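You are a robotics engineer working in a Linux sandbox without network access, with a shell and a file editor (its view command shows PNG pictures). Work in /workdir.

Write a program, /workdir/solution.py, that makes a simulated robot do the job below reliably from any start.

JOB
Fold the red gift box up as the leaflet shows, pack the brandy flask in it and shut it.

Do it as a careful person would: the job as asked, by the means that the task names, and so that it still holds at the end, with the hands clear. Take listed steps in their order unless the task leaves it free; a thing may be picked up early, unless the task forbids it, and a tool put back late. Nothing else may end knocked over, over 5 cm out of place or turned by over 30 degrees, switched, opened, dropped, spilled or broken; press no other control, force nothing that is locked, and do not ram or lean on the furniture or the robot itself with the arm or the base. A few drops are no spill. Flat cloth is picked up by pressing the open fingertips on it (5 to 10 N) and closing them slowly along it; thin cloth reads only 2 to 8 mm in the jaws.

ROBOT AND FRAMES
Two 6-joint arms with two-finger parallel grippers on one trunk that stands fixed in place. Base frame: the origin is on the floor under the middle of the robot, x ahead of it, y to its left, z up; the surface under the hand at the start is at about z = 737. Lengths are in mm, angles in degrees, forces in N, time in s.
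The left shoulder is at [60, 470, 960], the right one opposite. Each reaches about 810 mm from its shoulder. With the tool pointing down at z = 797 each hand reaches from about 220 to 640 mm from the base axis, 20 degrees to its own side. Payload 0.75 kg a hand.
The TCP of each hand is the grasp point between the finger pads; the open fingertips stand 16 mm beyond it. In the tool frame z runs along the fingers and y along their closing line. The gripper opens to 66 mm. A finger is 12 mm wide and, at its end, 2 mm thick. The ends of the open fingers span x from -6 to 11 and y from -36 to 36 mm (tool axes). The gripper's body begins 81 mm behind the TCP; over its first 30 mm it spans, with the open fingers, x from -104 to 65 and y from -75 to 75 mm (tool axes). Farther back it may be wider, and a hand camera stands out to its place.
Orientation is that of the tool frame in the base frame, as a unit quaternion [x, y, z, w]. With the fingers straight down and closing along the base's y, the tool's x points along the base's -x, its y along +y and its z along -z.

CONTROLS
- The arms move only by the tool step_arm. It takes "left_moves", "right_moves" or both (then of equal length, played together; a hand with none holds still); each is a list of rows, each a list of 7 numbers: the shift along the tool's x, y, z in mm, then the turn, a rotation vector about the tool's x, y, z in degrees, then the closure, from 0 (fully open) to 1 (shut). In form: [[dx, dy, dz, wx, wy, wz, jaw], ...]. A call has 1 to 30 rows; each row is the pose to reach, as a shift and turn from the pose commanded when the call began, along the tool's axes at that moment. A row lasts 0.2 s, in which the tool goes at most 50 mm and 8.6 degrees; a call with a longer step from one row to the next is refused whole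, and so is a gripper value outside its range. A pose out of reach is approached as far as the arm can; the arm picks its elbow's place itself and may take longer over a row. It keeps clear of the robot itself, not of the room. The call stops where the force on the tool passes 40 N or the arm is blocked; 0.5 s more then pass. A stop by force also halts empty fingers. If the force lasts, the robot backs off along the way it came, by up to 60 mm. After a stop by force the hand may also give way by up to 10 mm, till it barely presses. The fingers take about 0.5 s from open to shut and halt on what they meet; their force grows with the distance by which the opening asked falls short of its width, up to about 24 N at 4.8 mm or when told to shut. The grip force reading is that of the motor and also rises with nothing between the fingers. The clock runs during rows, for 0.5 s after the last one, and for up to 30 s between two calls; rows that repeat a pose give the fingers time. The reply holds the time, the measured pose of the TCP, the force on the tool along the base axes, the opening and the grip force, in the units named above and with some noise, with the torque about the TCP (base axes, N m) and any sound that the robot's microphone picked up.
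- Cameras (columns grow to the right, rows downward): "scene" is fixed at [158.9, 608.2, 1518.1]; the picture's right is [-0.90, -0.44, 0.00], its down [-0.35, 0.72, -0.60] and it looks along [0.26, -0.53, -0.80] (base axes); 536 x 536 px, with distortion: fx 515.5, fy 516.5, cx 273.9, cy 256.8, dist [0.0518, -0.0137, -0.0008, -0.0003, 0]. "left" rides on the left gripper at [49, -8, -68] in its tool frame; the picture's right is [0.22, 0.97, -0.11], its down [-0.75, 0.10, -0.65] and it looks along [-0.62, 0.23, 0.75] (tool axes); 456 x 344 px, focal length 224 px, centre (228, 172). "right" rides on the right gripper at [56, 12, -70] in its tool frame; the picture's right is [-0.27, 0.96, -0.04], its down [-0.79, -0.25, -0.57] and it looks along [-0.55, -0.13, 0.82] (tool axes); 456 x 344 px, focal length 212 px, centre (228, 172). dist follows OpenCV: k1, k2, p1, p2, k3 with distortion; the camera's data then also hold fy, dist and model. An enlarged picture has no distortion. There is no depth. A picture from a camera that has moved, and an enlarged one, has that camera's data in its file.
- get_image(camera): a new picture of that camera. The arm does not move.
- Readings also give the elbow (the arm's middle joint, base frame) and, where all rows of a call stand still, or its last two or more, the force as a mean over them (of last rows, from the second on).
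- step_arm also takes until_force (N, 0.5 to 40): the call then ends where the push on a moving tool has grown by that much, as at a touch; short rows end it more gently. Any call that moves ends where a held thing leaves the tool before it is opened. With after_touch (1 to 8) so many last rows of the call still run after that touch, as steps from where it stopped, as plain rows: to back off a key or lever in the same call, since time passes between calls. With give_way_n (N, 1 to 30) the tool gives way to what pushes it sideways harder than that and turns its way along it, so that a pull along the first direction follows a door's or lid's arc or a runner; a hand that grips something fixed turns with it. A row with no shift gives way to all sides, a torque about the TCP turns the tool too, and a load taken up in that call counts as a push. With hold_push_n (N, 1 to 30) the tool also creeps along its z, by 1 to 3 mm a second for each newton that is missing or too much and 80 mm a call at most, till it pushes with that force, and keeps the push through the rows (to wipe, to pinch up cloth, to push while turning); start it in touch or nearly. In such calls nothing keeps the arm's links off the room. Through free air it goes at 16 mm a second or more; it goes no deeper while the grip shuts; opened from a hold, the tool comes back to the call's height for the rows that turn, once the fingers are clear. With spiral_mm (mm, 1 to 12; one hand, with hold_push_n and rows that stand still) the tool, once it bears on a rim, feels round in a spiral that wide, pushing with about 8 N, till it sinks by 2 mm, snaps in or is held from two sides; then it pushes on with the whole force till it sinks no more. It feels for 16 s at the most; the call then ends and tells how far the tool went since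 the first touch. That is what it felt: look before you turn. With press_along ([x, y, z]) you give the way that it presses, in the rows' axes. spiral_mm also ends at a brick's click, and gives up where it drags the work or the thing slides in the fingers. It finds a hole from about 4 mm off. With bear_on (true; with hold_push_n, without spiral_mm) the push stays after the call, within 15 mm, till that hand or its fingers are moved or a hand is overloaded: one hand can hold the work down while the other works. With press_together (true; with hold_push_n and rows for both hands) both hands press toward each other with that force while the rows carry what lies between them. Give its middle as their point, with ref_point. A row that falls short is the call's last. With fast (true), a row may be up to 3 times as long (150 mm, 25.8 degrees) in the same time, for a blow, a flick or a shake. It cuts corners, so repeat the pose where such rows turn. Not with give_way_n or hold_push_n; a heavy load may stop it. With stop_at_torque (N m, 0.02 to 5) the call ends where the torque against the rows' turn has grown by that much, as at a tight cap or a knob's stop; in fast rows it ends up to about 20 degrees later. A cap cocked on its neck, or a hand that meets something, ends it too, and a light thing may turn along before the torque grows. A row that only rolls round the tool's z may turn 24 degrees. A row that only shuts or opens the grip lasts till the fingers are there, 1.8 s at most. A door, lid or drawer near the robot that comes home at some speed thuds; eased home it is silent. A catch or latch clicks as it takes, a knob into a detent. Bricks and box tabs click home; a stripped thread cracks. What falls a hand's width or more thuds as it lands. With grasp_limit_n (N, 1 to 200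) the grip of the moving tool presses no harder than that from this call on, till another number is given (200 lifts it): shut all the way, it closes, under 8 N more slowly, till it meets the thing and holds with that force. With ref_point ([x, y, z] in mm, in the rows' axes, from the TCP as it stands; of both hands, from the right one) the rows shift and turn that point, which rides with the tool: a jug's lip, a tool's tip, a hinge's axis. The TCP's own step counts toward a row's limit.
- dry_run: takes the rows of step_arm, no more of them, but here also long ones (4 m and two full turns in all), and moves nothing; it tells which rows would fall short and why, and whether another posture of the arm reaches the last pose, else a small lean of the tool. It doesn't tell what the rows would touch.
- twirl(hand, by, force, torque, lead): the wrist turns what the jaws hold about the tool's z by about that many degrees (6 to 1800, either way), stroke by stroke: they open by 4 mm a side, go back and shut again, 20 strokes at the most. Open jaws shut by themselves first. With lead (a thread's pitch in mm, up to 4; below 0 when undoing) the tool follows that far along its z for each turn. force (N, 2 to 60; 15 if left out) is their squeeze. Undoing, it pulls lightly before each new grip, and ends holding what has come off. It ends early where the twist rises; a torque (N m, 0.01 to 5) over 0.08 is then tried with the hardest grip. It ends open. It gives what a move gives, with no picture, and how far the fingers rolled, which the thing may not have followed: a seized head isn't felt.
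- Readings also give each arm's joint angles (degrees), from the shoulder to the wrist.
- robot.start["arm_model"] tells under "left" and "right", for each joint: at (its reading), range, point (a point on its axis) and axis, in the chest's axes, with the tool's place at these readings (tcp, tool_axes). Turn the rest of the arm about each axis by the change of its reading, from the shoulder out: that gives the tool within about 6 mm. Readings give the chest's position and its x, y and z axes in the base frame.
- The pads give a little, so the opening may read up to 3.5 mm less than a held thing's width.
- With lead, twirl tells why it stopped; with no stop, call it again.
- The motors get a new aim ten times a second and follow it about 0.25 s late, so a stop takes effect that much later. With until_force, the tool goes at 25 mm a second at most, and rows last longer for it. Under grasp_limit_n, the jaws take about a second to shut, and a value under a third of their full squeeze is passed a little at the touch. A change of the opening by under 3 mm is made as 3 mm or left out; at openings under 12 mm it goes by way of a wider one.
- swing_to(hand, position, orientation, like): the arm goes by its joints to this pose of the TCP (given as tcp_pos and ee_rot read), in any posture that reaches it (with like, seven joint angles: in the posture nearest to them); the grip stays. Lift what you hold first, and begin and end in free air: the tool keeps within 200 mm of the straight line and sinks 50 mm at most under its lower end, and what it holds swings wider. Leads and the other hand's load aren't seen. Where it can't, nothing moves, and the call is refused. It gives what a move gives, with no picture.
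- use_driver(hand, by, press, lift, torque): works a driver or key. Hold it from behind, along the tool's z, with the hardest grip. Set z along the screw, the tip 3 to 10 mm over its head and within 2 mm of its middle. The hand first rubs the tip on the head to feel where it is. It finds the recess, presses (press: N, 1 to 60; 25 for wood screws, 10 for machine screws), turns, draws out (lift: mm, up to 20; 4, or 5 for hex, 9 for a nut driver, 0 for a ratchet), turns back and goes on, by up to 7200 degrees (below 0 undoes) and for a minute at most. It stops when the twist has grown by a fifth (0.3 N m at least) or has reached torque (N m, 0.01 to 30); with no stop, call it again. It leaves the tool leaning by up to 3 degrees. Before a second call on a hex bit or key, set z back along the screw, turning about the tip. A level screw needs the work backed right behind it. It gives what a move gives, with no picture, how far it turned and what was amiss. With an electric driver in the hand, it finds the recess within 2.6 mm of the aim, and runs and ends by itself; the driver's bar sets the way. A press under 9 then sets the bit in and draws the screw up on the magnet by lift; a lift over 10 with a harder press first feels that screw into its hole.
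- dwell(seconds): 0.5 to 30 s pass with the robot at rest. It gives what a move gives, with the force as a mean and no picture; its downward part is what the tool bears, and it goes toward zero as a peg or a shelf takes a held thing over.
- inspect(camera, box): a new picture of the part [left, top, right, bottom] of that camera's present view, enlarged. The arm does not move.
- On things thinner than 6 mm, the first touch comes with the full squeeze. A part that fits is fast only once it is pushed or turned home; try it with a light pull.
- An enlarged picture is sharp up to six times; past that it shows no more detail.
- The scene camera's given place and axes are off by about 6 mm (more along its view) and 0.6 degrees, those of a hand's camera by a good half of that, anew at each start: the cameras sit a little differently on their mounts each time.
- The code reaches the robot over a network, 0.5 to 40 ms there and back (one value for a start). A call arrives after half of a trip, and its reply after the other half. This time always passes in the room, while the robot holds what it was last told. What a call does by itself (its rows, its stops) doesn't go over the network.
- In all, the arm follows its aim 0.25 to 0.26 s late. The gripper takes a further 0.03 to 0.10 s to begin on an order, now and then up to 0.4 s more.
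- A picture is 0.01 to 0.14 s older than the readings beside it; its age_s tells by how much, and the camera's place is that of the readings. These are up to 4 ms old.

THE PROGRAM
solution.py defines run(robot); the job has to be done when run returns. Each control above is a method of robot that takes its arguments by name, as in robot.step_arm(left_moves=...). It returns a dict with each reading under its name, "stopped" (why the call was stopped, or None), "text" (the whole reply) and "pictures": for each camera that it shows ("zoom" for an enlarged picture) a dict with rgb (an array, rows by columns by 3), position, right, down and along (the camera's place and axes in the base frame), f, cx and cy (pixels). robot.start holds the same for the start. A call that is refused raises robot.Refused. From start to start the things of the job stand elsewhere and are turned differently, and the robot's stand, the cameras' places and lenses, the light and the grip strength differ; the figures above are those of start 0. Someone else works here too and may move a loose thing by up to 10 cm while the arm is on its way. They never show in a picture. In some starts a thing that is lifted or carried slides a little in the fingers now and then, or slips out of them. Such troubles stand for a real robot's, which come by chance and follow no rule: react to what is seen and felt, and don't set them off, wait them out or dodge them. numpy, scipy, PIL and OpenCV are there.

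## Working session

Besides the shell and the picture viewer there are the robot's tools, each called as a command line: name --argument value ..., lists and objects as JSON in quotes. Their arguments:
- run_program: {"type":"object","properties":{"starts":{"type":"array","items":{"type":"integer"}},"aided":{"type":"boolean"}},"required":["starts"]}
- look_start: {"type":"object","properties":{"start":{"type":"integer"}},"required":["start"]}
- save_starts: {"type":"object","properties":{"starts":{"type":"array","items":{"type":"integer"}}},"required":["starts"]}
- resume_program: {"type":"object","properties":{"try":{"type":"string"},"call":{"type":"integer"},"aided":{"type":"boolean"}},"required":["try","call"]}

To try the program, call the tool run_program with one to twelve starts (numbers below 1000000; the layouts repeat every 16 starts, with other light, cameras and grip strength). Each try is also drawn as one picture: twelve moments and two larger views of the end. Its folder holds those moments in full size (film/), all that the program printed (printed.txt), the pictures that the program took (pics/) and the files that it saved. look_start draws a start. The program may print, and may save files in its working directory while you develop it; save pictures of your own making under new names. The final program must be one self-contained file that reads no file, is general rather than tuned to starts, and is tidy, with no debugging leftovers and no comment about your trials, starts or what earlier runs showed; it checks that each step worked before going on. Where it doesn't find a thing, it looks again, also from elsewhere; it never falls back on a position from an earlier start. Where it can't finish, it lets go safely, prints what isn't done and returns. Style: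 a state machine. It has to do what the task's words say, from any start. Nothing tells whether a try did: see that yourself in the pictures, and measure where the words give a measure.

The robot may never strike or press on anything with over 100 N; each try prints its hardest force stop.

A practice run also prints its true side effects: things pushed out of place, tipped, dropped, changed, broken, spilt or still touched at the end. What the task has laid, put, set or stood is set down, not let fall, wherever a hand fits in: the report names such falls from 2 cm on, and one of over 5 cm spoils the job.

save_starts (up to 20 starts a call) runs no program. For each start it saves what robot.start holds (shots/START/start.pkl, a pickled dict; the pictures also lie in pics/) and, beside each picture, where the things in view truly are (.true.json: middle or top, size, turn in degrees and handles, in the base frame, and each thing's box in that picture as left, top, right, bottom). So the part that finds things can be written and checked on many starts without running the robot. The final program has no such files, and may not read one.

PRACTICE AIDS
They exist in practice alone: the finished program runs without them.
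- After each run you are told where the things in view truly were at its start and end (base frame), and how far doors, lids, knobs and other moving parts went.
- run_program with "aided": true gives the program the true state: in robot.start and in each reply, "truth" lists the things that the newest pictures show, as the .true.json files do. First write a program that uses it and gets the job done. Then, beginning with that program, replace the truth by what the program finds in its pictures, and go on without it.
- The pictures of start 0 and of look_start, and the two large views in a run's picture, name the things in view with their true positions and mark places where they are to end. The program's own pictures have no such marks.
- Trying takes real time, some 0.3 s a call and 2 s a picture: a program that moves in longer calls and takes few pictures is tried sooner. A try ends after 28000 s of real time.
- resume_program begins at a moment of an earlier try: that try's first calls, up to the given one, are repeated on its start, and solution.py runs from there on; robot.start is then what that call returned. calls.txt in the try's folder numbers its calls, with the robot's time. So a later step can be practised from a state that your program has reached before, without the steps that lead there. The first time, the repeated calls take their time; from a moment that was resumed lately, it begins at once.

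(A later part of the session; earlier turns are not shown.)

View /workdir/dbg/rect1.png

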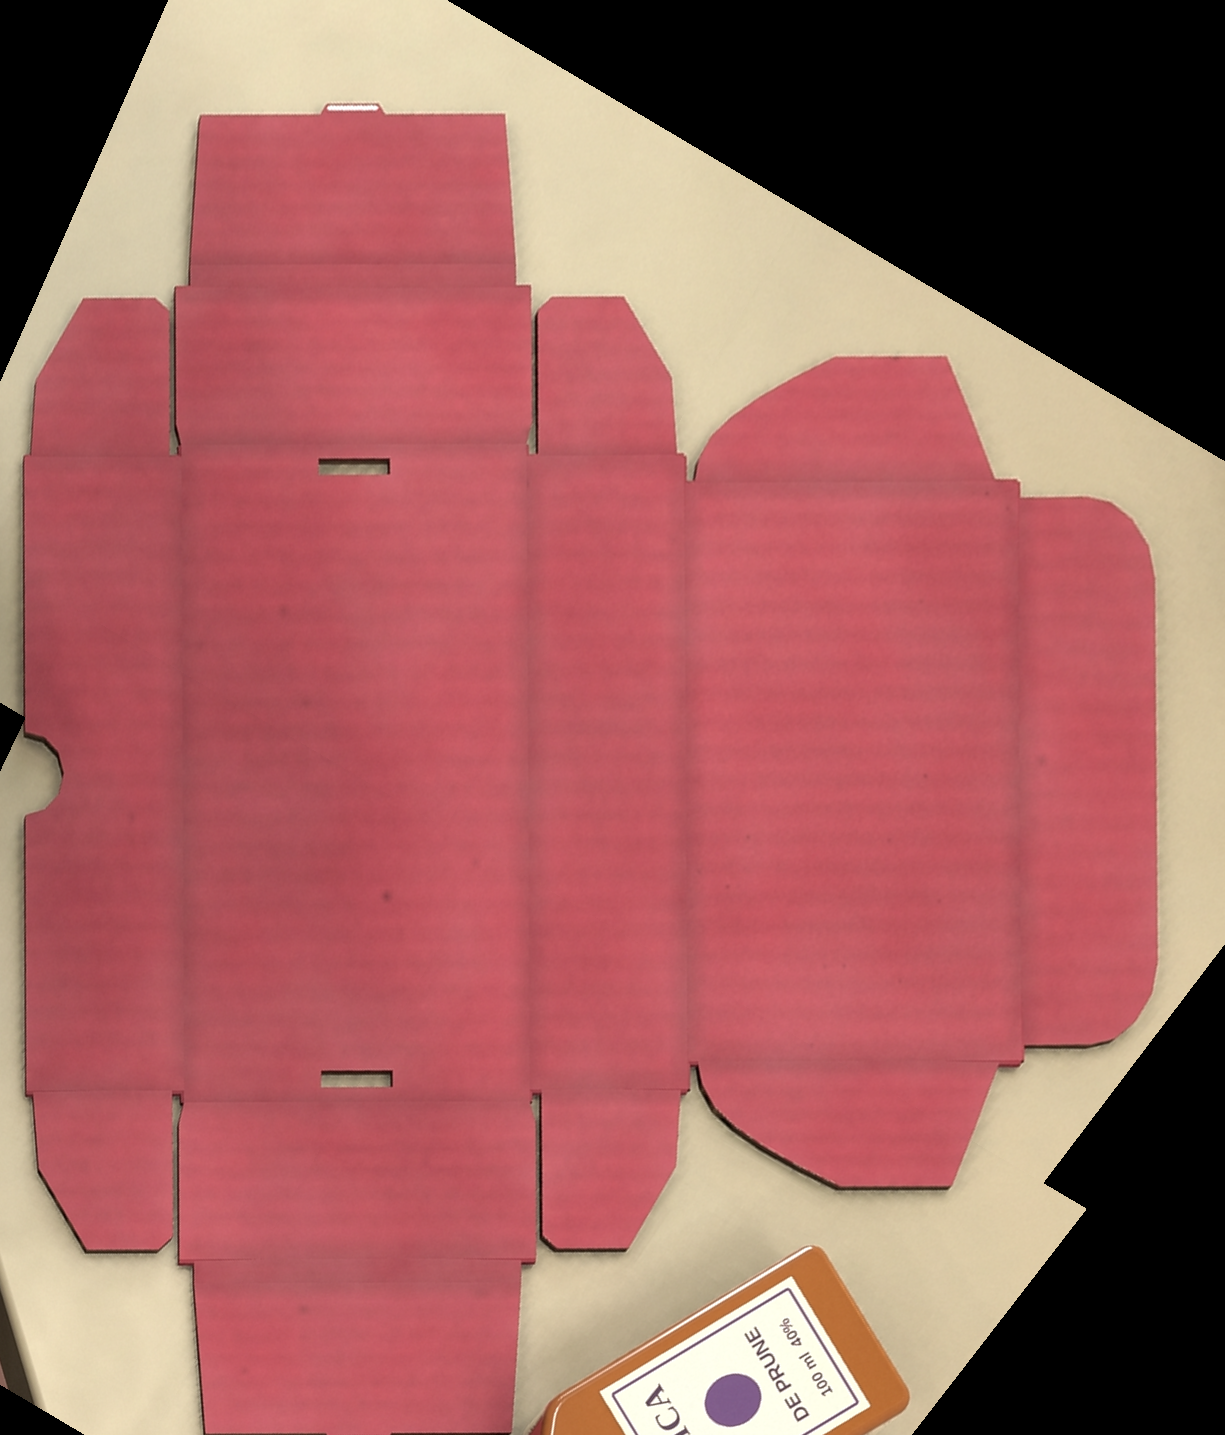

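```bash
cd /workdir
cat > kin.py <<'E'
import numpy as np, cv2, pickle, json
from scipy.spatial.transform import Rotation as Rot
from scipy.optimize import least_squares
HANDS=('left','right')
SIDE={'left':1,'right':-1}
np.set_printoptions(precision=1,suppress=True,linewidth=200)
def unit(v):
    v=np.asarray(v,float); return v/np.linalg.norm(v)
def frame(z,x):
    z=unit(z); x=np.asarray(x,float); x=unit(x-z*(x@z)); return np.column_stack([x,np.cross(z,x),z])
DOWN=frame([0,0,-1],[-1,0,0])
def rx(a):
    c,s=np.cos(np.radians(a)),np.sin(np.radians(a)); return np.array([[1,0,0],[0,c,-s],[0,s,c]])
def ry(a):
    c,s=np.cos(np.radians(a)),np.sin(np.radians(a)); return np.array([[c,0,s],[0,1,0],[-s,0,c]])
def rz(a):
    c,s=np.cos(np.radians(a)),np.sin(np.radians(a)); return np.array([[c,-s,0],[s,c,0],[0,0,1]])
UP=np.array([59.55,0,300.]); L1=np.linalg.norm(UP); L2=300.; L3=199.8
LO=np.array([-175,-104,2,-175,-105,-175.]); HI=np.array([175,70,178,175,126,175.])
def shoulder(h): return np.array([60,470*SIDE[h],960.])
def chain(h,q):
    A=rz(q[0]); B=A@ry(q[1]); C=B@ry(q[2]-90); D=C@rx(q[3]); E=D@ry(q[4]); F=E@rx(q[5])
    s=shoulder(h); e=s+B@UP; w=e+C[:,0]*L2; p=w+E[:,0]*L3
    return p,F@ry(90),np.array([s,s,e,w,w,w]),np.array([A[:,2],A[:,1],A[:,1],C[:,0],D[:,1],E[:,0]])
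def fk(h,q): return chain(h,q)[:2]
def jac(h,q,off=0):
    p,R,o,a=chain(h,q); return np.vstack([np.cross(a,p+R[:,2]*off-o).T,a.T])
def wrap(a): return (np.asarray(a)+180)%360-180
def ik_all(h,p,R):
    w=p-R[:,2]*L3-shoulder(h); r=np.hypot(w[0],w[1]); d=np.linalg.norm(w)
    if d>L1+L2-0.5: return []
    az=np.degrees(np.arctan2(w[1],w[0])); el=np.degrees(np.arctan2(w[2],r))
    up=el+np.degrees(np.arccos((L1*L1+d*d-L2*L2)/(2*L1*d))); fo=el-np.degrees(np.arccos((L2*L2+d*d-L1*L1)/(2*L2*d)))
    q1=np.degrees(np.arctan2(UP[2],UP[0]))-up; q2=90-fo-q1
    M=(rz(az)@ry(-fo)).T@R@ry(-90)
    b=np.degrees(np.arccos(np.clip(M[0,0],-1,1))); a=np.degrees(np.arctan2(M[1,0],-M[2,0])); c=np.degrees(np.arctan2(M[0,1],M[0,2]))
    return [np.array([az,q1,q2,a,b,c]),np.array([az,q1,q2,wrap(a+180),-b,wrap(c+180)])]
def ik(h,p,R,like=np.array([0,0,0,0,60,0.])):
    s=ik_all(h,p,R)
    return min(s,key=lambda q:np.abs(q-like)[3:].sum()) if s else None
def ok(q,m=3): return q is not None and (q>LO+m).all() and (q<HI-m).all()
def joints(h,r):
    q=np.array(r[h+'_joint angles'],float)[[0,1,3,4,5,6]]; q[[0,3,5]]*=-SIDE[h]; return q
def pose(h,r): return np.array(r[h+'_tcp_pos'],float),Rot.from_quat(r[h+'_ee_rot']).as_matrix()
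def project(c,P):
    d=np.atleast_2d(P)-c['position']; z=d@c['along']; x=d@c['right']/z; y=d@c['down']/z
    if 'dist' in c:
        k1,k2,p1,p2,k3=c['dist']; r2=x*x+y*y; k=1+k1*r2+k2*r2**2+k3*r2**3
        x,y=x*k+2*p1*x*y+p2*(r2+2*x*x),y*k+p1*(r2+2*y*y)+2*p2*x*y
    return np.column_stack([c['cx']+c['f']*x,c['cy']+c.get('fy',c['f'])*y])
def zoom(robot,cam,P,r):
    u=project(cam,P)[0]; k=r*cam['f']/np.linalg.norm(P-cam['position'])
    H,W=cam['rgb'].shape[:2]
    return robot.inspect(camera='scene',box=[int(max(0,u[0]-k)),int(max(0,u[1]-k)),int(min(W,u[0]+k)),int(min(H,u[1]+k))])
E
cat > exp.py <<'E'
def run(robot):
    rng=np.random.default_rng(1); cam=robot.start['pictures']['scene']
    b=[t for t in robot.start['truth'] if t['name']=='red gift box'][0]
    C=np.array(b['centre'])+rz(b['yaw']+90)@[30,0,0]
    rec=[]; Q={}
    home={h:np.array([-SIDE[h]*15,-15,105,0,90,0.]) for h in HANDS}
    def move(h,q,jaw=0):
        p0,R0=fk(h,Q[h]); n=1
        while True:
            ps=[fk(h,Q[h]+(q-Q[h])*k/n) for k in range(n+1)]
            if all(np.linalg.norm(a[0]-c[0])<35 and Rot.from_matrix(a[1].T@c[1]).magnitude()<0.14 for a,c in zip(ps,ps[1:])): break
            n+=1
        ps+=[ps[-1]]
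        for i in range(0,len(ps)-1,15):
            p0,R0=ps[i]
            r=robot.step_arm(**{h+'_moves':[[*map(float,R0.T@(p-p0)),*map(float,Rot.from_matrix(R0.T@R).as_rotvec(degrees=True)),jaw] for p,R in ps[i+1:i+16]]})
        d=dict(h=h,q0=Q[h],qc=q,r={k:v for k,v in r.items() if k not in('truth','pictures')}); Q[h]=q; rec.append(d); return d
    for h in HANDS:
        p,R=fk(h,home[h]); robot.swing_to(hand=h,position=list(p),orientation=list(Rot.from_matrix(R).as_quat())); Q[h]=home[h]
    z=zoom(robot,cam,C,260)['pictures']['zoom']
    for h in HANDS:
        k=0
        while k<22:
            az=rng.uniform(0,360); t=rng.uniform(0,50); zz=rz(az)@np.array([np.sin(np.radians(t)),0,-np.cos(np.radians(t))])
            R=frame(zz,rz(rng.uniform(0,360))@[1,0,0])
            p=C+[*rng.uniform(-80,80,2),0]-zz*rng.uniform(90,170)
            q=ik(h,p,R); w=p-zz*200
            if not ok(q,8) or abs(q[3])>100 or q[4]<20 or w[0]>520 or w[0]<270 or p[2]<C[2]+75: continue
            k+=1
            d=move(h,q); d['pic']=robot.get_image(camera=h)['pictures'][h]
            if k%2: move(h,q+rng.uniform(-1,1,6)*[2,1.5,2,3,3,3])
        move(h,home[h])
    pickle.dump((rec,z,robot.start['truth']),open('cal.pkl','wb'))
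E
cat kin.py exp.py > solution.py
```

```text
(no output)
```

run_program --starts '[1,14]' --aided true

```text
start 1: the program ran to its end; ended at 213 s after 142 calls; force stops 0; side effects: none; picture: runs/004_start1/film.png
truly, at the start (base frame, mm): red gift box middle [386.0, -28.0, 744.0], turned -104.0 degrees; brandy flask middle [417.0, -240.0, 755.0], turned -163.0 degrees; red gift box inside top [390.0, -29.0, 745.0], turned -104.0 degrees; red gift box left front ear middle [345.0, 97.0, 744.0], turned to -0.0 degrees (shut 90.0, open 0.0); red gift box left outer wall middle [414.0, 85.0, 744.0], turned to -0.0 degrees (shut 90.0, open 0.0); red gift box left wall top middle [420.0, 110.0, 744.0], turned to 0.0 degrees (shut 90.0, open 0.0); red gift box left inner wall middle [426.0, 134.0, 744.0], turned to 0.0 degrees (shut 90.0, open 0.0); red gift box front wall middle [317.0, -11.0, 744.0], turned to 0.0 degrees (shut 90.0, open 0.0); red gift box left back ear middle [481.0, 63.0, 744.0], turned to 0.0 degrees (shut 90.0, open 0.0); red gift box back wall middle [456.0, -46.0, 744.0], turned to -0.0 degrees (shut 90.0, open 0.0); red gift box left lid wing middle [548.0, 33.0, 744.0], turned to 0.0 degrees (shut 90.0, open 0.0); red gift box right inner wall middle [346.0, -191.0, 744.0], turned to 0.0 degrees (shut 90.0, open 0.0); red gift box right front ear middle [291.0, -120.0, 744.0], turned to -0.0 degrees (shut 90.0, open 0.0); red gift box right back ear middle [427.0, -154.0, 744.0], turned to 0.0 degrees (shut 90.0, open 0.0); red gift box right wall top middle [352.0, -167.0, 744.0], turned to 0.0 degrees (shut 90.0, open 0.0); red gift box right outer wall middle [358.0, -142.0, 744.0], turned to -0.0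 degrees (shut 90.0, open 0.0)
truly, at the end (base frame, mm): red gift box middle [386.0, -28.0, 744.0], turned -104.0 degrees; brandy flask middle [417.0, -240.0, 755.0], turned -163.0 degrees; red gift box inside top [390.0, -29.0, 745.0], turned -104.0 degrees; red gift box right inner wall middle [346.0, -191.0, 744.0], turned to 0.0 degrees (shut 90.0, open 0.0); red gift box right wall top middle [352.0, -167.0, 744.0], turned to 0.0 degrees (shut 90.0, open 0.0); red gift box right outer wall middle [358.0, -142.0, 744.0], turned to -0.0 degrees (shut 90.0, open 0.0); red gift box right back ear middle [427.0, -154.0, 744.0], turned to 0.0 degrees (shut 90.0, open 0.0); red gift box right front ear middle [291.0, -120.0, 744.0], turned to -0.0 degrees (shut 90.0, open 0.0); red gift box left inner wall middle [426.0, 134.0, 744.0], turned to 0.0 degrees (shut 90.0, open 0.0); red gift box right lid wing middle [500.0, -158.0, 744.0], turned to 0.0 degrees (shut 90.0, open 0.0); red gift box left front ear middle [345.0, 97.0, 744.0], turned to -0.0 degrees (shut 90.0, open 0.0); red gift box left wall top middle [420.0, 110.0, 744.0], turned to 0.0 degrees (shut 90.0, open 0.0); red gift box left outer wall middle [414.0, 85.0, 744.0], turned to -0.0 degrees (shut 90.0, open 0.0)
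truly, parts that move: red gift box left front ear turns from 90 (shut) to 0 (open) degrees: -0 at the start, -0 to -0 on the way, -0 at the end; red gift box left outer wall turns from 90 (shut) to 0 (open) degrees: -0 at the start, -0 to -0 on the way, -0 at the end; red gift box left wall top turns from 90 (shut) to 0 (open) degrees: 0 at the start, 0 to 0 on the way, 0 at the end; red gift box left inner wall turns from 90 (shut) to 0 (open) degrees: 0 at the start, 0 to 0 on the way, 0 at the end; red gift box front wall turns from 90 (shut) to 0 (open) degrees: 0 at the start, 0 to 0 on the way, 0 at the end; red gift box left back ear turns from 90 (shut) to 0 (open) degrees: 0 at the start, 0 to 0 on the way, 0 at the end; red gift box back wall turns from 90 (shut) to 0 (open) degrees: -0 at the start, -0 to -0 on the way, -0 at the end; red gift box left lid wing turns from 90 (shut) to 0 (open) degrees: 0 at the start, 0 to 0 on the way, 0 at the end

start 14: the program ran to its end; ended at 196 s after 136 calls; force stops 0; side effects: none; picture: runs/004_start14/film.png
truly, at the start (base frame, mm): red gift box middle [366.0, 102.0, 748.0], turned -89.0 degrees; brandy flask middle [475.0, -140.0, 759.0], turned 167.0 degrees; red gift box inside top [370.0, 102.0, 749.0], turned -89.0 degrees; red gift box left outer wall middle [363.0, 223.0, 748.0], turned to -0.0 degrees (shut 90.0, open 0.0); red gift box left wall top middle [363.0, 253.0, 748.0], turned to -0.0 degrees (shut 90.0, open 0.0); red gift box left back ear middle [442.0, 218.0, 748.0], turned to 0.0 degrees (shut 90.0, open 0.0); red gift box left front ear middle [285.0, 214.0, 748.0], turned to -0.0 degrees (shut 90.0, open 0.0); red gift box left inner wall middle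 [362.0, 283.0, 748.0], turned to -0.0 degrees (shut 90.0, open 0.0); red gift box back wall middle [446.0, 104.0, 748.0], turned to -0.0 degrees (shut 90.0, open 0.0); red gift box front wall middle [286.0, 101.0, 748.0], turned to 0.0 degrees (shut 90.0, open 0.0); red gift box left lid wing middle [523.0, 208.0, 748.0], turned to 0.0 degrees (shut 90.0, open 0.0); red gift box right front ear middle [290.0, -13.0, 748.0], turned to -0.0 degrees (shut 90.0, open 0.0); red gift box right inner wall middle [370.0, -78.0, 748.0], turned to 0.0 degrees (shut 90.0, open 0.0); red gift box lid middle [524.0, 106.0, 748.0], turned to -0.0 degrees (shut 90.0, open 0.0); red gift box right wall top middle [369.0, -49.0, 748.0], turned to -0.0 degrees (shut 90.0, open 0.0); red gift box right outer wall middle [368.0, -19.0, 748.0], turned to -0.0 degrees (shut 90.0, open 0.0)
truly, at the end (base frame, mm): red gift box middle [366.0, 102.0, 748.0], turned -89.0 degrees; brandy flask middle [475.0, -140.0, 759.0], turned 167.0 degrees; red gift box inside top [370.0, 102.0, 749.0], turned -89.0 degrees; red gift box left outer wall middle [363.0, 223.0, 748.0], turned to -0.0 degrees (shut 90.0, open 0.0); red gift box left back ear middle [442.0, 218.0, 748.0], turned to 0.0 degrees (shut 90.0, open 0.0); red gift box left lid wing middle [523.0, 208.0, 748.0], turned to 0.0 degrees (shut 90.0, open 0.0); red gift box back wall middle [446.0, 104.0, 748.0], turned to -0.0 degrees (shut 90.0, open 0.0); red gift box right inner wall middle [370.0, -78.0, 748.0], turned to 0.0 degrees (shut 90.0, open 0.0)
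truly, parts that move: red gift box left outer wall turns from 90 (shut) to 0 (open) degrees: -0 at the start, -0 to -0 on the way, -0 at the end; red gift box left wall top turns from 90 (shut) to 0 (open) degrees: -0 at the start, -0 to -0 on the way, -0 at the end; red gift box left back ear turns from 90 (shut) to 0 (open) degrees: 0 at the start, 0 to 0 on the way, 0 at the end; red gift box left front ear turns from 90 (shut) to 0 (open) degrees: -0 at the start, -0 to -0 on the way, -0 at the end; red gift box left inner wall turns from 90 (shut) to 0 (open) degrees: -0 at the start, -0 to -0 on the way, -0 at the end; red gift box back wall turns from 90 (shut) to 0 (open) degrees: -0 at the start, -0 to -0 on the way, -0 at the end; red gift box front wall turns from 90 (shut) to 0 (open) degrees: 0 at the start, 0 to 0 on the way, 0 at the end; red gift box left lid wing turns from 90 (shut) to 0 (open) degrees: 0 at the start, 0 to 0 on the way, 0 at the end
```

```bash
cd /workdir; cat > t2.py <<'E'
from kin import *
np.set_printoptions(precision=2,suppress=True,linewidth=200)
for s in (1,14):
    rec,z,T=pickle.load(open(f'runs/004_start{s}/cal.pkl','rb'))
    for h in HANDS:
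        D=[d for d in rec if d['h']==h]
        q=np.array([joints(h,d['r']) for d in D]); qc=np.array([d['qc'] for d in D]); sg=np.sign(qc-np.array([d['q0'] for d in D]))
        e=np.array([fk(h,a)[0]-pose(h,d['r'])[0] for a,d in zip(q,D)]); print(s,h,'fk err',e.mean(0),e.std(0))
        tau=np.array([jac(h,a).T@np.r_[np.array(d['r'][h+'_ft_force'])/1000,d['r'][h+'_ft_torque']] for a,d in zip(q,D)])
        G=[]
        for a in q:
            p,R,o,ax=chain(h,a); g=np.array([0,0,-1.])
            vs=[(o[2]-o[1])/300,(o[3]-o[2])/300,R[:,2],R[:,0]]
            G.append([[np.cross(v,g)@ax[j] for v in vs] for j in range(6)])
        G=np.array(G)
        for j in range(6):
            cols={0:[],1:[0,1,2,3],2:[1,2,3],3:[2,3],4:[2,3],5:[3]}[j]
            y=(q-qc)[:,j]
            A=np.column_stack([np.ones(len(q)),sg[:,j],G[:,j,cols]]); c=np.linalg.lstsq(A,y,rcond=None)[0]
            A2=np.column_stack([np.ones(len(q)),tau[:,j],G[:,j,cols]]); c2=np.linalg.lstsq(A2,y,rcond=None)[0]
            print(j,'sign',c,round((y-A@c).std(),2),'| tau',c2,round((y-A2@c2).std(),2))
E
python3 t2.py
```

```text
1 left fk err [-0.    0.01 -0.04] [0.28 0.21 0.36]
0 sign [ 0.01 -0.24] 0.1 | tau [0.02 0.09] 0.25
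1 sign [ 2.77 -0.63  0.96 -2.3  -0.92 -0.05] 0.3 | tau [ 5.8  -0.09  0.43 -5.09 -1.18 -0.33] 0.6
2 sign [-0.6  -0.48  1.36  0.12 -0.01] 0.35 | tau [-0.54  0.16  1.26 -0.15 -0.07] 0.34
3 sign [ 0.   -0.12  0.82 -0.11] 0.21 | tau [ 0.01 -0.08  0.98 -0.1 ] 0.23
4 sign [ 0.02 -0.17  0.09 -0.07] 0.23 | tau [-0.02 -0.06  0.48 -0.07] 0.24
5 sign [-0.01 -0.39 -0.16] 0.23 | tau [-0.04  3.19 -0.1 ] 0.29
1 right fk err [ 0.09 -0.03 -0.07] [0.27 0.19 0.32]
0 sign [ 0.   -0.21] 0.16 | tau [-0.04  0.12] 0.24
1 sign [ 2.38 -0.63  0.73 -2.   -0.46 -0.23] 0.48 | tau [ 6.87 -0.21 -0.35 -5.88  0.08 -0.19] 0.66
2 sign [ 1.95 -0.21 -1.1  -3.71  0.23] 0.77 | tau [ 2.91  0.13 -2.16 -3.92  0.22] 0.7
3 sign [-0.04 -0.14  0.71 -0.03] 0.1 | tau [-0.02 -0.11  0.86 -0.02] 0.17
4 sign [-0.17 -0.11  1.58 -0.24] 0.46 | tau [-0.14 -0.04  1.5  -0.22] 0.46
5 sign [-0.1  -0.3  -0.26] 0.17 | tau [-0.08  2.62 -0.28] 0.2
14 left fk err [-0.07 -0.02 -0.08] [0.3  0.29 0.34]
0 sign [ 0.01 -0.23] 0.15 | tau [-0.01  0.18] 0.25
1 sign [ 3.43 -0.51  0.58 -2.9   0.68  0.03] 0.33 | tau [ 7.21 -0.1  -0.18 -6.25  1.23  0.08] 0.53
2 sign [-2.13 -0.46  3.05  0.66  0.2 ] 0.29 | tau [-1.05  0.17  1.86  0.65  0.14] 0.29
3 sign [ 0.01 -0.14  0.69 -0.05] 0.09 | tau [-0.    0.01  1.02 -0.05] 0.15
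4 sign [-0.07 -0.11  0.12 -0.19] 0.26 | tau [-0.04 -0.07  0.09 -0.13] 0.23
5 sign [-0.01 -0.36 -0.17] 0.17 | tau [-0.02  3.13 -0.27] 0.16
14 right fk err [-0.03  0.03  0.11] [0.27 0.2  0.38]
0 sign [ 0.04 -0.16] 0.16 | tau [0.04 0.14] 0.2
1 sign [ 4.29 -0.55  1.34 -3.89 -1.8   0.07] 0.31 | tau [ 7.12  0.04  0.39 -6.07 -2.25  0.07] 0.57
2 sign [ 1.68 -0.33 -1.1  -0.5  -0.08] 0.33 | tau [ 1.69  0.09 -1.11 -0.73 -0.07] 0.38
3 sign [-0.01 -0.13  0.44 -0.06] 0.25 | tau [ 0.01  0.31  0.7  -0.07] 0.28
4 sign [-0.08 -0.1   0.51 -0.04] 0.23 | tau [-0.09  0.03  0.47 -0.03] 0.25
5 sign [-0.02 -0.22  0.08] 0.3 | tau [-0.05  1.75  0.01] 0.33
```

```bash
cd /workdir; cat > t2.py <<'E'
from kin import *
rec,z,T=pickle.load(open(f'runs/004_start1/cal.pkl','rb'))
for d in [d for d in rec if d['h']=='left'][:26]:
    h=d['h'];q=joints(h,d['r']); tau=jac(h,q).T@np.r_[np.array(d['r'][h+'_ft_force'])/1000,d['r'][h+'_ft_torque']]
    ex=[l[:60] for l in d['r']['text'].split('\n') if not l.startswith(('left_','right_','chest','time','left joints'))]
    print(q[1:5].round().astype(int),(d['qc']-d['q0']).round().astype(int),q-d['qc'],tau[:3],(pose(h,d['r'])[0]-fk(h,d['qc'])[0]).round().astype(int),ex)
E
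python3 t2.py
```

```text
[ 23 100  -2  38] [-43  38  -6  -2 -52 -75] [0.1 0.5 0.8 0.  0.1 0.2] [-0.   0.9  3.4] [ -2   6 -10] []
[24 99 -2 36] [-1  1 -1  0 -2 -1] [0.3 0.3 1.  0.2 0.1 0.1] [ 0.4 -0.2  2.4] [-1  8 -9] []
[54 42 -7 80] [ -1  30 -58  -5  44  54] [ 0.4  0.4  1.7  0.1 -0.4 -0.2] [0.1 1.6 4. ] [  1   7 -13] []
[57 33 11 87] [-9  2 -9 18  7 40] [ 0.2  0.5  1.6 -0.3 -0.3 -0.4] [1.2 2.1 3.9] [ -1   4 -14] []
[57 32 11 88] [ 1 -1  0  0  1  0] [-0.4  1.6  1.   0.1  0.1  0.1] [-0.1  3.2  2.9] [ -5   3 -22] []
[ 62  35 -23  74] [ 21   6   4 -34 -15  94] [-0.1  0.9 -0.1  0.6  0.3 -0.4] [-0.4 -1.7 -0.9] [-2  2 -9] []
[59 34 10 93] [ -13   -5   -2   34   20 -194] [ 0.2  2.4  0.6 -0.4  0.1  0.5] [0.  2.3 0.6] [ -2   6 -27] []
[59 34  9 95] [ 1  1  0 -1  2 -1] [-0.2  1.7  0.9 -0.1 -0.3  0.4] [-0.7 -2.3 -4.6] [ -5   3 -21] []
[ 48  60 -36  68] [ 13 -12  27 -45 -28 171] [-0.2  2.2 -0.1  0.4  0.4 -0.4] [ 1.1 -0.1 -3.3] [ -4   3 -22] []
[43 72  3 67] [-11  -5  12  39   0 -42] [0.2 1.9 0.  0.  0.1 0.4] [ 0.   0.1 -3.6] [ -1   6 -17] []
[41 72  0 65] [-1 -1  1 -3 -3 -3] [0.3 1.9 0.  0.3 0.4 0.2] [ 0.7 -0.7 -4.5] [  0   7 -18] []
[56 34  0 89] [  10   16  -39   -1   24 -208] [-0.2  0.8  0.5  0.1  0.2  0.6] [0.2 1.  1.9] [ -4   1 -11] []
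[ 18 104 -11  38] [ -2 -40  71 -11 -51 207] [ 0.1  1.7 -0.1  0.5  0.3 -1. ] [ 0.6  0.4 -3.1] [  0   3 -14] []
[ 17 105 -13  37] [ 1 -1  1 -2 -1  0] [-0.4  1.5 -0.   0.4  0.4 -0.2] [-0.   0.8 -2.4] [ -4   0 -13] []
[60 37 10 84] [ -6  44 -70  24  48  86] [ 0.3 -0.   2.3 -0.2 -1.  -0.3] [0.8 2.7 4.9] [ -1   6 -12] []
[ 50  61 -29  63] [  20  -12   26  -40  -22 -125] [-0.2  2.1  0.1  0.4  0.2  0.2] [ 1.1  0.2 -2.8] [ -7   3 -23] []
[ 50  61 -28  62] [-1  1 -1  2 -1 -1] [ 0.3  0.8  1.3 -0.1  0.1  0.5] [-0.7  1.8  3.1] [ -5   7 -16] []
[ 34  89 -43  53] [  -2  -18   29  -16   -9 -130] [ 0.3  1.9 -0.   0.6  0.1  0.1] [ 1.7  0.8 -2.7] [  0   5 -18] []
[ 28  98 -22  25] [-21  -5   9  21 -27 110] [ 0.2  1.7  0.1  0.6  0.4 -0.8] [ 0.6  1.9 -1. ] [  0   6 -18] []
[ 28  98 -20  25] [-2 -1 -1  1 -1 -2] [0.2 1.7 1.1 0.2 0.4 0. ] [-0.2  3.6  2.4] [ -4  10 -23] []
[ 18 108 -20  35] [11 -9 11  1 10 86] [-0.2  1.5  0.1 -0.   0.1 -0. ] [ 0.2  0.9 -1.6] [ -4   1 -13] []
[ 40  76 -24  53] [   3   23  -33   -4   19 -205] [-0.3  0.5  1.2  0.  -0.3  0.5] [-1.4  0.8  3.3] [ -7   3 -12] []
[ 41  76 -21  55] [1 1 1 3 1 2] [-0.1  0.7  0.6  0.   0.2 -0.1] [-1.   0.5  3.1] [ -4   3 -10] []
[46 64  6 60] [-14   5 -13  26   5 261] [ 0.2  0.5  1.1 -0.   0.1 -0.5] [0.2 0.6 2.4] [ -2   7 -11] []
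[42 70 -2 54] [   0   -5    7   -7   -6 -248] [ 0.3  2.1  0.2 -0.3  0.   0.8] [ 0.7  0.3 -2.8] [ -1   6 -22] []
[40 71  0 52] [-1 -1  1  3 -2 -2] [ 0.4  2.   0.4 -0.5  0.1  0.8] [-0.6  0.1 -3.7] [ -1   6 -22] []
```

```bash
cd /workdir; cat > t2.py <<'E'
from kin import *
np.set_printoptions(precision=2,suppress=True,linewidth=200)
KP=np.array([43,265,227,78,37,10.4])
def grav(h,a):
    p,R,o,ax=chain(h,a); g=np.array([0,0,-1.])
    vs=[(o[2]-o[1])/300,(o[3]-o[2])/300,R[:,2],R[:,0]]
    G=np.array([[np.cross(v,g)@ax[j] for v in vs] for j in range(6)]); G[2:,0]=0; G[3:,1]=0
    return G
for s in (1,14):
    rec,z,T=pickle.load(open(f'runs/004_start{s}/cal.pkl','rb'))
    for h in HANDS:
        D=[d for d in rec if d['h']==h]
        q=np.array([joints(h,d['r']) for d in D]); dq=np.array([d['qc']-d['q0'] for d in D]); sg=np.clip(dq/[.5,1.2,1.2,.5,.5,.7],-1,1)
        G=np.array([grav(h,a) for a in q]); p0=fk(h,D[0]['q0'])[0]
        tau=np.array([jac(h,a).T@np.r_[np.array(d['r'][h+'_ft_force'])/1000,d['r'][h+'_ft_torque']] for a,d in zip(q,D)])
        def res(x):
            dR=Rot.from_rotvec(x[3:6],degrees=True).as_matrix(); out=[]
            for d,a,g,s_ in zip(D,q,G,sg):
                p,R=fk(h,d['qc']); p=p0+dR@(p-p0)+x[:3]; R=dR@R
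                pe,Re=fk(h,a+s_*x[6:12]-np.degrees(g@x[12:16]/KP)*[1,1,1,x[16],x[17],1])
                out.append(np.r_[pe-p,Rot.from_matrix(Re@R.T).as_rotvec(degrees=True)*5])
            return np.array(out)
        r=least_squares(lambda x:res(x).ravel(),np.r_[np.zeros(12),1,1,1,0,1,1],loss='soft_l1')
        print(s,h,r.x[:6],'fr',r.x[6:12],'g',r.x[12:],'res',res(r.x).std(0))
E
python3 t2.py
```

```text
1 left [ 0.04  0.24  0.29 -0.05 -0.   -0.03] fr [0.26 0.69 0.42 0.1  0.08 0.35] g [ 4.96  2.22  0.87 -0.05  1.51  0.37] res [0.74 0.99 2.61 1.26 1.08 0.7 ]
1 right [ 0.63 -0.11 -1.48 -0.31  0.2   0.15] fr [0.25 0.78 0.42 0.18 0.1  0.37] g [ 3.63  1.71  0.23 -0.04  1.75  1.15] res [1.1  1.09 2.55 0.94 1.16 0.89]
14 left [-0.1   0.05 -1.3   0.38  0.35 -0.  ] fr [0.25 0.68 0.39 0.11 0.07 0.36] g [ 4.04  1.39  2.31 -0.    0.23  0.04] res [1.   0.99 2.23 1.07 1.   0.8 ]
14 right [ 0.2   0.03 -0.33 -0.2   0.11  0.1 ] fr [0.18 0.78 0.32 0.12 0.02 0.25] g [ 5.08  1.24  0.95 -0.07  0.59  0.04] res [1.25 1.04 2.99 1.14 0.87 0.98]
```

```bash
cd /workdir; cat > vis0.py <<'E'
from kin import *
from scipy.ndimage import map_coordinates
def half_outline(L,W,H):
    l,w=L/2,W/2; e=l-3.1; el=w-4.2; o=l+H; i=o+6.7+H-2.7
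    d=w+H; ld=W-2.7; g=l-10.8; gw=H-9.8; t=l-15.8; te=d+ld+H-6
    ear=[(w+3.8,e),(w+3.8,e+el-3.5),(w+7.8,e+el),(w+0.63*H,e+el),(w+H-3.4,e+el/2),(w+H-1.8,e)]
    P=[(-d+11,0),(-d+9.5,5.5),(-d+5.5,9.8),(-d,11.5),(-d,e)]+[(-x,y) for x,y in ear[::-1]]
    side=[(w+.5,e),(w+1.6,l+6),(w+1.6,o),(w-2.4,o),(w-5.8,i)]
    P+=[(-x,y) for x,y in side]+side[::-1]+ear+[(d,e),(d+1,g),(d+3.3,g)]
    P+=[(d+3.3+a*ld,g+b*gw) for a,b in ((.012,.16),(.047,.35),(.11,.51),(.195,.68),(.42,1),(.755,1))]+[(d+ld-6.5,g),(d+ld,g),(d+ld+1,t)]
    P+=[(te-22+22*np.sin(a),t-22+22*np.cos(a)) for a in np.radians([0,22,45,68,90])]+[(te,0)]
    return np.array(P)
def outline(L,W,H):
    P=half_outline(L,W,H); return np.vstack([P,(P*[1,-1])[-2:0:-1]])
_n=np.linalg.norm(np.roll(outline(185,102,50),-1,0)-outline(185,102,50),axis=1)
IDX=np.concatenate([[i]*int(n//7) for i,n in enumerate(_n)]).astype(int)
FR=np.concatenate([(np.arange(int(n//7))+.5)/max(1,int(n//7)) for n in _n])
def samples(L,W,H):
    P=outline(L,W,H); D=np.roll(P,-1,0)-P; S=P[IDX]+D[IDX]*FR[:,None]; T=D[IDX]/np.linalg.norm(D[IDX],axis=1)[:,None]
    return np.c_[S,0*FR],np.c_[T,0*FR]
def redness(rgb):
    f=cv2.GaussianBlur(rgb.astype('float32'),(0,0),0.7)
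    return (f[...,0]-f[...,1])/(f[...,0]+f[...,1]+20),f
def edges(c,f,P,T,N,rad):
    """find the red->table edge along the normals"""
    u=project(c,P); t=project(c,P+T)-u; t/=np.linalg.norm(t,axis=1)[:,None]; n=t[:,::-1]*[1,-1]
    n*=np.sign(((project(c,P+N)-u)*n).sum(1))[:,None]
    k=np.arange(-rad-3,rad+3.1,.5); pts=u[:,None]+n[:,None]*k[None,:,None]
    v=np.stack([map_coordinates(f[...,i],[pts[...,1],pts[...,0]],order=1,cval=0) for i in range(2)],-1)
    r=(v[...,0]-v[...,1])/(v[...,0]+v[...,1]+20); g=v[...,1]
    sc=(g[:,7:-5]-g[:,5:-7])*((r[:,:-12]>.25)&(r[:,12:]<.2)&(g[:,12:]>g[:,:-12]*1.3))
    j=sc.argmax(1); good=(sc.max(1)>4)&((P-c['position'])@c['along']>20)
    jj=np.clip(j,1,sc.shape[1]-2); ar=np.arange(len(j)); gr=g[:,7:-5]-g[:,5:-7]
    a,b,cc=gr[ar,jj-1],gr[ar,jj],gr[ar,jj+1]; off=np.clip(.5*(a-cc)/np.minimum(a-2*b+cc,-1e-6),-1,1)
    return u+n*(k[jj+6]+.5*off)[:,None],n,good
def moved(c,x,about):
    R=Rot.from_rotvec(x[3:6],degrees=True).as_matrix(); d=dict(c)
    d['position']=about+R@(c['position']-about)+x[:3]
    for k in('right','down','along'): d[k]=R@c[k]
    return d
def fit_cam(c,B,dims,about,rads=(30,20,12,6,3,3),free=False):
    f=redness(c['rgb'])[1]; x=np.r_[np.zeros(6),dims]
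    def geo(x):
        S,T=samples(*x[6:9]); R=rz(B[3]); return S@R.T+B[:3],T@R.T,(T@rz(90).T)@R.T
    for rad in rads:
        e,n,g=edges(moved(c,x,about),f,*geo(x),rad)
        res=lambda x:np.r_[((project(moved(c,x,about),geo(x)[0][g])-e[g])*n[g]).sum(1),x[:3]/20,x[3:6]/10,(x[6:]-dims)*(.01 if free else 100)]
        r=least_squares(res,x,loss='cauchy',f_scale=rad/4); x=r.x
    return x,g.sum(),np.median(np.abs(r.fun[:-9])),geo(x)[0],np.sqrt(np.diag(np.linalg.inv(r.jac.T@r.jac)))[:6]*.7
E
cat > t3.py <<'E'
from vis0 import *
out={}
for s in (1,14):
    rec,z,T=pickle.load(open(f'runs/004_start{s}/cal.pkl','rb'))
    b=T[0]; B=np.r_[b['centre'][:2],b['foot_top_z'][1],{1:-14.1,14:1.3}[s]]; dims=np.r_[b['size'][:2],{1:45.2,14:53.5}[s]]
    x,n,m,P,sd=fit_cam(z,B,dims,B[:3]); print('scene',x,n,m)
    im=cv2.resize(z['rgb'][...,::-1],None,fx=2,fy=2,interpolation=cv2.INTER_CUBIC)
    for u in project(moved(z,x,B[:3]),P): cv2.circle(im,(int(u[0]*2+1),int(u[1]*2+1)),1,(255,0,0),-1)
    cv2.imwrite('dbg/a.png',im[150:900])
    for d in rec:
        if 'pic' in d:
            h=d['h'];p,R=pose(h,d['r']);x,n,m,P,sd=fit_cam(d['pic'],B,dims,p)
            out.setdefault((s,h),[]).append((joints(h,d['r']),np.sign(d['qc']-d['q0']),x[:6],n,m,sd))
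            if s==1 and h=='left': print(joints(h,d['r']).round().astype(int),x[:6],R.T@x[3:6],n,round(m,2))
pickle.dump(out,open('dbg/calfit.pkl','wb'))
E
python3 t3.py
```

```text
scene [ 14.1  15.   -3.2  -0.1  -0.1  -0.2 188.   98.   45.2] 176 0.23245533471674393
[-58  23 100  -2  38 -75] [ 8.4  8.9 -6.7 -0.9  3.8  5.7] [-0.7  1.9 -6.6] 103 0.14
[-59  54  42  -7  80 -22] [ 7.7  4.5 -3.8 -0.3  3.4  4.7] [ 2.2  1.9 -5.1] 97 0.17
[-68  57  33  11  87  19] [ 6.7  2.5 -5.8 -0.9  2.7  4.5] [ 2.8  0.1 -4.5] 86 0.2
[-47  62  35 -23  74 112] [ 0.4 -1.8  2.5 -1.1  4.   4.2] [-0.8 -2.8 -5.2] 73 0.14
[-60  59  34  10  93 -81] [ 5.1 10.4 -3.7 -1.3  2.7  5. ] [-0.6  3.6 -4.5] 68 0.09
[-46  48  60 -36  68  87] [ 5.4 -5.2  5.9 -0.2  4.2  4.1] [ 0.6 -2.4 -5.4] 79 0.11
[-56  43  72   3  67  46] [ 3.2 -2.1 -4.7 -0.6  2.2  5.9] [ 2.3 -1.1 -5.8] 97 0.14
[ -47   56   34    0   89 -164] [-4.7  5.7 -2.8 -1.7  2.9  4.5] [-3.3  0.2 -4.6] 75 0.15
[-48  18 104 -11  38  41] [ 7.2 -2.6 -1.8 -1.3  3.4  5.9] [ 1.2 -0.2 -6.8] 118 0.22
[-54  60  37  10  84 128] [-4.   1.9 -6.6 -1.7  2.3  5. ] [-1.2 -2.8 -4.9] 81 0.26
[-34  50  61 -29  63   4] [ 8.5 -0.3  0.3 -0.8  3.9  4.8] [ 2.   0.6 -5.8] 97 0.25
[ -37   34   89  -43   53 -128] [-0.8  0.5  1.9 -1.6  4.3  4.7] [-2.1  1.8 -5.9] 74 0.16
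[-58  28  98 -22  25 -19] [13.1  3.7 -4.6 -0.9  4.6  5.5] [ 0.4  1.1 -7.1] 110 0.1
[-50  18 108 -20  35  66] [ 6.5 -5.5 -0.8 -1.3  3.5  5.9] [ 0.7 -0.9 -6.9] 127 0.15
[ -47   40   76  -24   53 -139] [-2.8  2.9 -2.1 -1.2  3.7  4.6] [-2.   1.1 -5.6] 65 0.15
[-58  46  64   6  60 123] [-1.6  1.9 -6.4 -1.7  3.2  5.6] [-0.8 -2.5 -6.1] 59 0.21
[ -58   42   70   -2   54 -124] [ 3.1  8.8 -4.8 -1.4  4.4  5.6] [-2.4  1.9 -6.6] 58 0.08
[-54  43  58  -4  74  55] [ 3.8 -1.7 -2.1 -0.8  3.1  5. ] [ 2.1 -1.5 -5.3] 90 0.11
[-58  41  76  -5  50   2] [ 9.1  1.  -4.3 -0.5  3.3  5.7] [ 1.6  1.  -6.3] 85 0.29
[ -49   42   67   -4   61 -155] [-2.9  5.7 -4.2 -1.9  3.4  5.3] [-2.8  0.6 -5.9] 69 0.12
[ -51   48   51  -10   83 -122] [ 0.3  8.2 -1.6 -0.8  4.1  5. ] [-3.   2.7 -5.1] 52 0.1
[-51  36 101 -79  26  40] [16.3 -1.6 -1.1 -1.5  4.7  5.1] [ 1.2 -0.7 -6.9] 101 0.12
scene [  2.7   0.9  -1.5  -2.4   0.2   0.5 188.  106.   53.5] 23 0.08748935671616101
```

View /workdir/dbg/a.png

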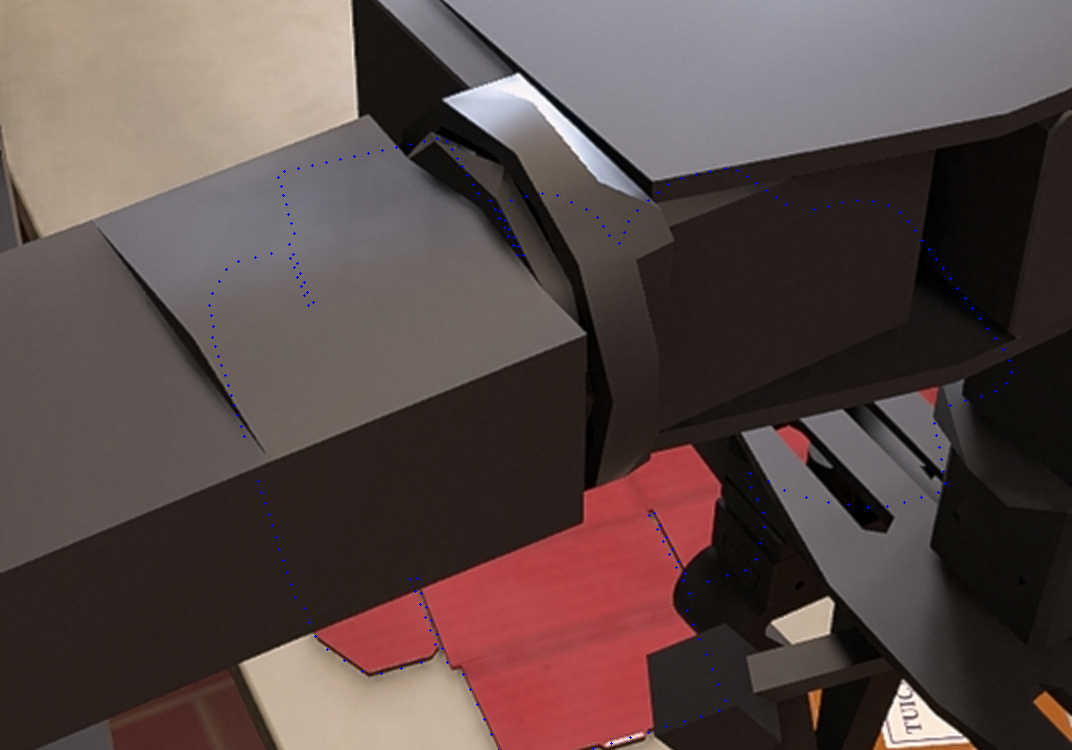

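```bash
cd /workdir; cat > t4.py <<'E'
from kin import *
np.set_printoptions(precision=2,suppress=True,linewidth=200)
out=pickle.load(open('dbg/calfit.pkl','rb'))
def grav(h,a):
    p,R,o,ax=chain(h,a); g=np.array([0,0,-1.])
    vs=[(o[2]-o[1])/300,(o[3]-o[2])/300,R[:,2],R[:,0]]
    G=np.array([[np.cross(v,g)@ax[j] for v in vs] for j in range(6)]); G[2:,0]=0; G[3:,1]=0
    return G@[4.5,1.9,0.5,-0.04]
for (s,h),D in out.items():
    D=[d for d in D if d[3]>50 and d[4]<.4]; G=[grav(h,d[0]) for d in D]
    for name,use in (('off+cam',[0,1]),('+sag',[0,1,2]),('+gsign',[0,1,2,3]),('+base',[0,1,2,5]),('all',[0,1,2,3,4,5])):
        def res(y):
            x=np.zeros((6,6)); x[use]=y.reshape(-1,6); o=[]
            for (q,sg,e,n,m,sd),g in zip(D,G):
                p,R=fk(h,q); pt,Rt=fk(h,q+x[0]+x[2]*g*[1,.2,.5,2,2,5]+x[3]*np.tanh(g/.02)+x[4]*sg)
                pt=pt+Rt@x[1,:3]+x[5,:3]*3; Rt=Rt@Rot.from_rotvec(x[1,3:],degrees=True).as_matrix()
                o.append(np.r_[pt-p,Rot.from_matrix(Rt@R.T).as_rotvec(degrees=True)]-e)
            return np.array(o)
        r=least_squares(lambda y:np.r_[(res(y)*[1,1,1,3,3,3]).ravel(),y*.3],np.zeros(6*len(use)),loss='soft_l1')
        print(s,h,name,len(D),'res',res(r.x).std(0))
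        if name=='+base': print(r.x.reshape(-1,6))
E
python3 t4.py
```

```text
1 left off+cam 22 res [0.7  0.95 0.69 0.21 0.22 0.16]
1 left +sag 22 res [0.69 0.95 0.64 0.21 0.23 0.15]
1 left +gsign 22 res [0.66 0.92 0.63 0.21 0.23 0.15]
1 left +base 22 res [0.68 0.85 0.69 0.18 0.22 0.14]
[[ 1.05 -0.44 -0.19 -3.    1.16 -1.81]
 [-5.02  3.31  5.45 -0.31  0.19 -1.74]
 [ 0.    0.06  0.28  0.19  0.1   0.81]
 [ 1.17  0.34 -0.64  0.    0.    0.  ]]
1 left all 22 res [0.67 0.77 0.66 0.18 0.23 0.14]
1 right off+cam 20 res [1.14 1.01 0.75 0.19 0.16 0.18]
1 right +sag 20 res [1.06 0.92 0.6  0.2  0.19 0.18]
1 right +gsign 20 res [1.04 0.91 0.6  0.21 0.19 0.18]
1 right +base 20 res [0.79 0.9  0.59 0.21 0.15 0.17]
[[-2.22 -0.19 -0.67  6.37  0.85 -2.3 ]
 [-2.63  0.09  6.44 -0.15 -0.04 -2.3 ]
 [-0.    0.1   0.52 -0.09  0.23  1.3 ]
 [ 0.24 -1.49  0.12  0.    0.    0.  ]]
1 right all 20 res [0.73 0.91 0.55 0.21 0.15 0.18]
14 left off+cam 21 res [1.2  1.48 0.95 0.19 0.32 0.17]
14 left +sag 21 res [1.17 1.37 0.63 0.24 0.29 0.16]
14 left +gsign 21 res [1.14 1.38 0.63 0.24 0.29 0.16]
14 left +base 21 res [0.82 0.66 0.59 0.18 0.23 0.15]
[[-0.21  0.26  0.04  1.64 -2.43 -0.4 ]
 [-3.39  0.12  2.58  0.25  0.03 -0.39]
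 [-0.    0.27 -0.43  0.2   0.34  0.28]
 [-3.48 -0.97  1.06  0.    0.    0.  ]]
14 left all 21 res [0.77 0.65 0.58 0.16 0.24 0.14]
14 right off+cam 15 res [0.4  1.46 1.16 0.26 0.22 0.24]
14 right +sag 15 res [0.41 1.36 1.12 0.25 0.24 0.22]
14 right +gsign 15 res [0.37 1.3  1.06 0.26 0.25 0.22]
14 right +base 15 res [0.44 1.34 1.04 0.23 0.2  0.22]
[[-0.67  1.19 -0.61  0.8   1.35  0.67]
 [ 1.6   2.87 -1.47  0.21 -0.17  0.68]
 [-0.   -0.19 -0.04 -0.12  0.35  1.03]
 [ 0.57  0.45  1.19  0.    0.    0.  ]]
14 right all 15 res [0.43 1.25 0.94 0.24 0.21 0.23]
```

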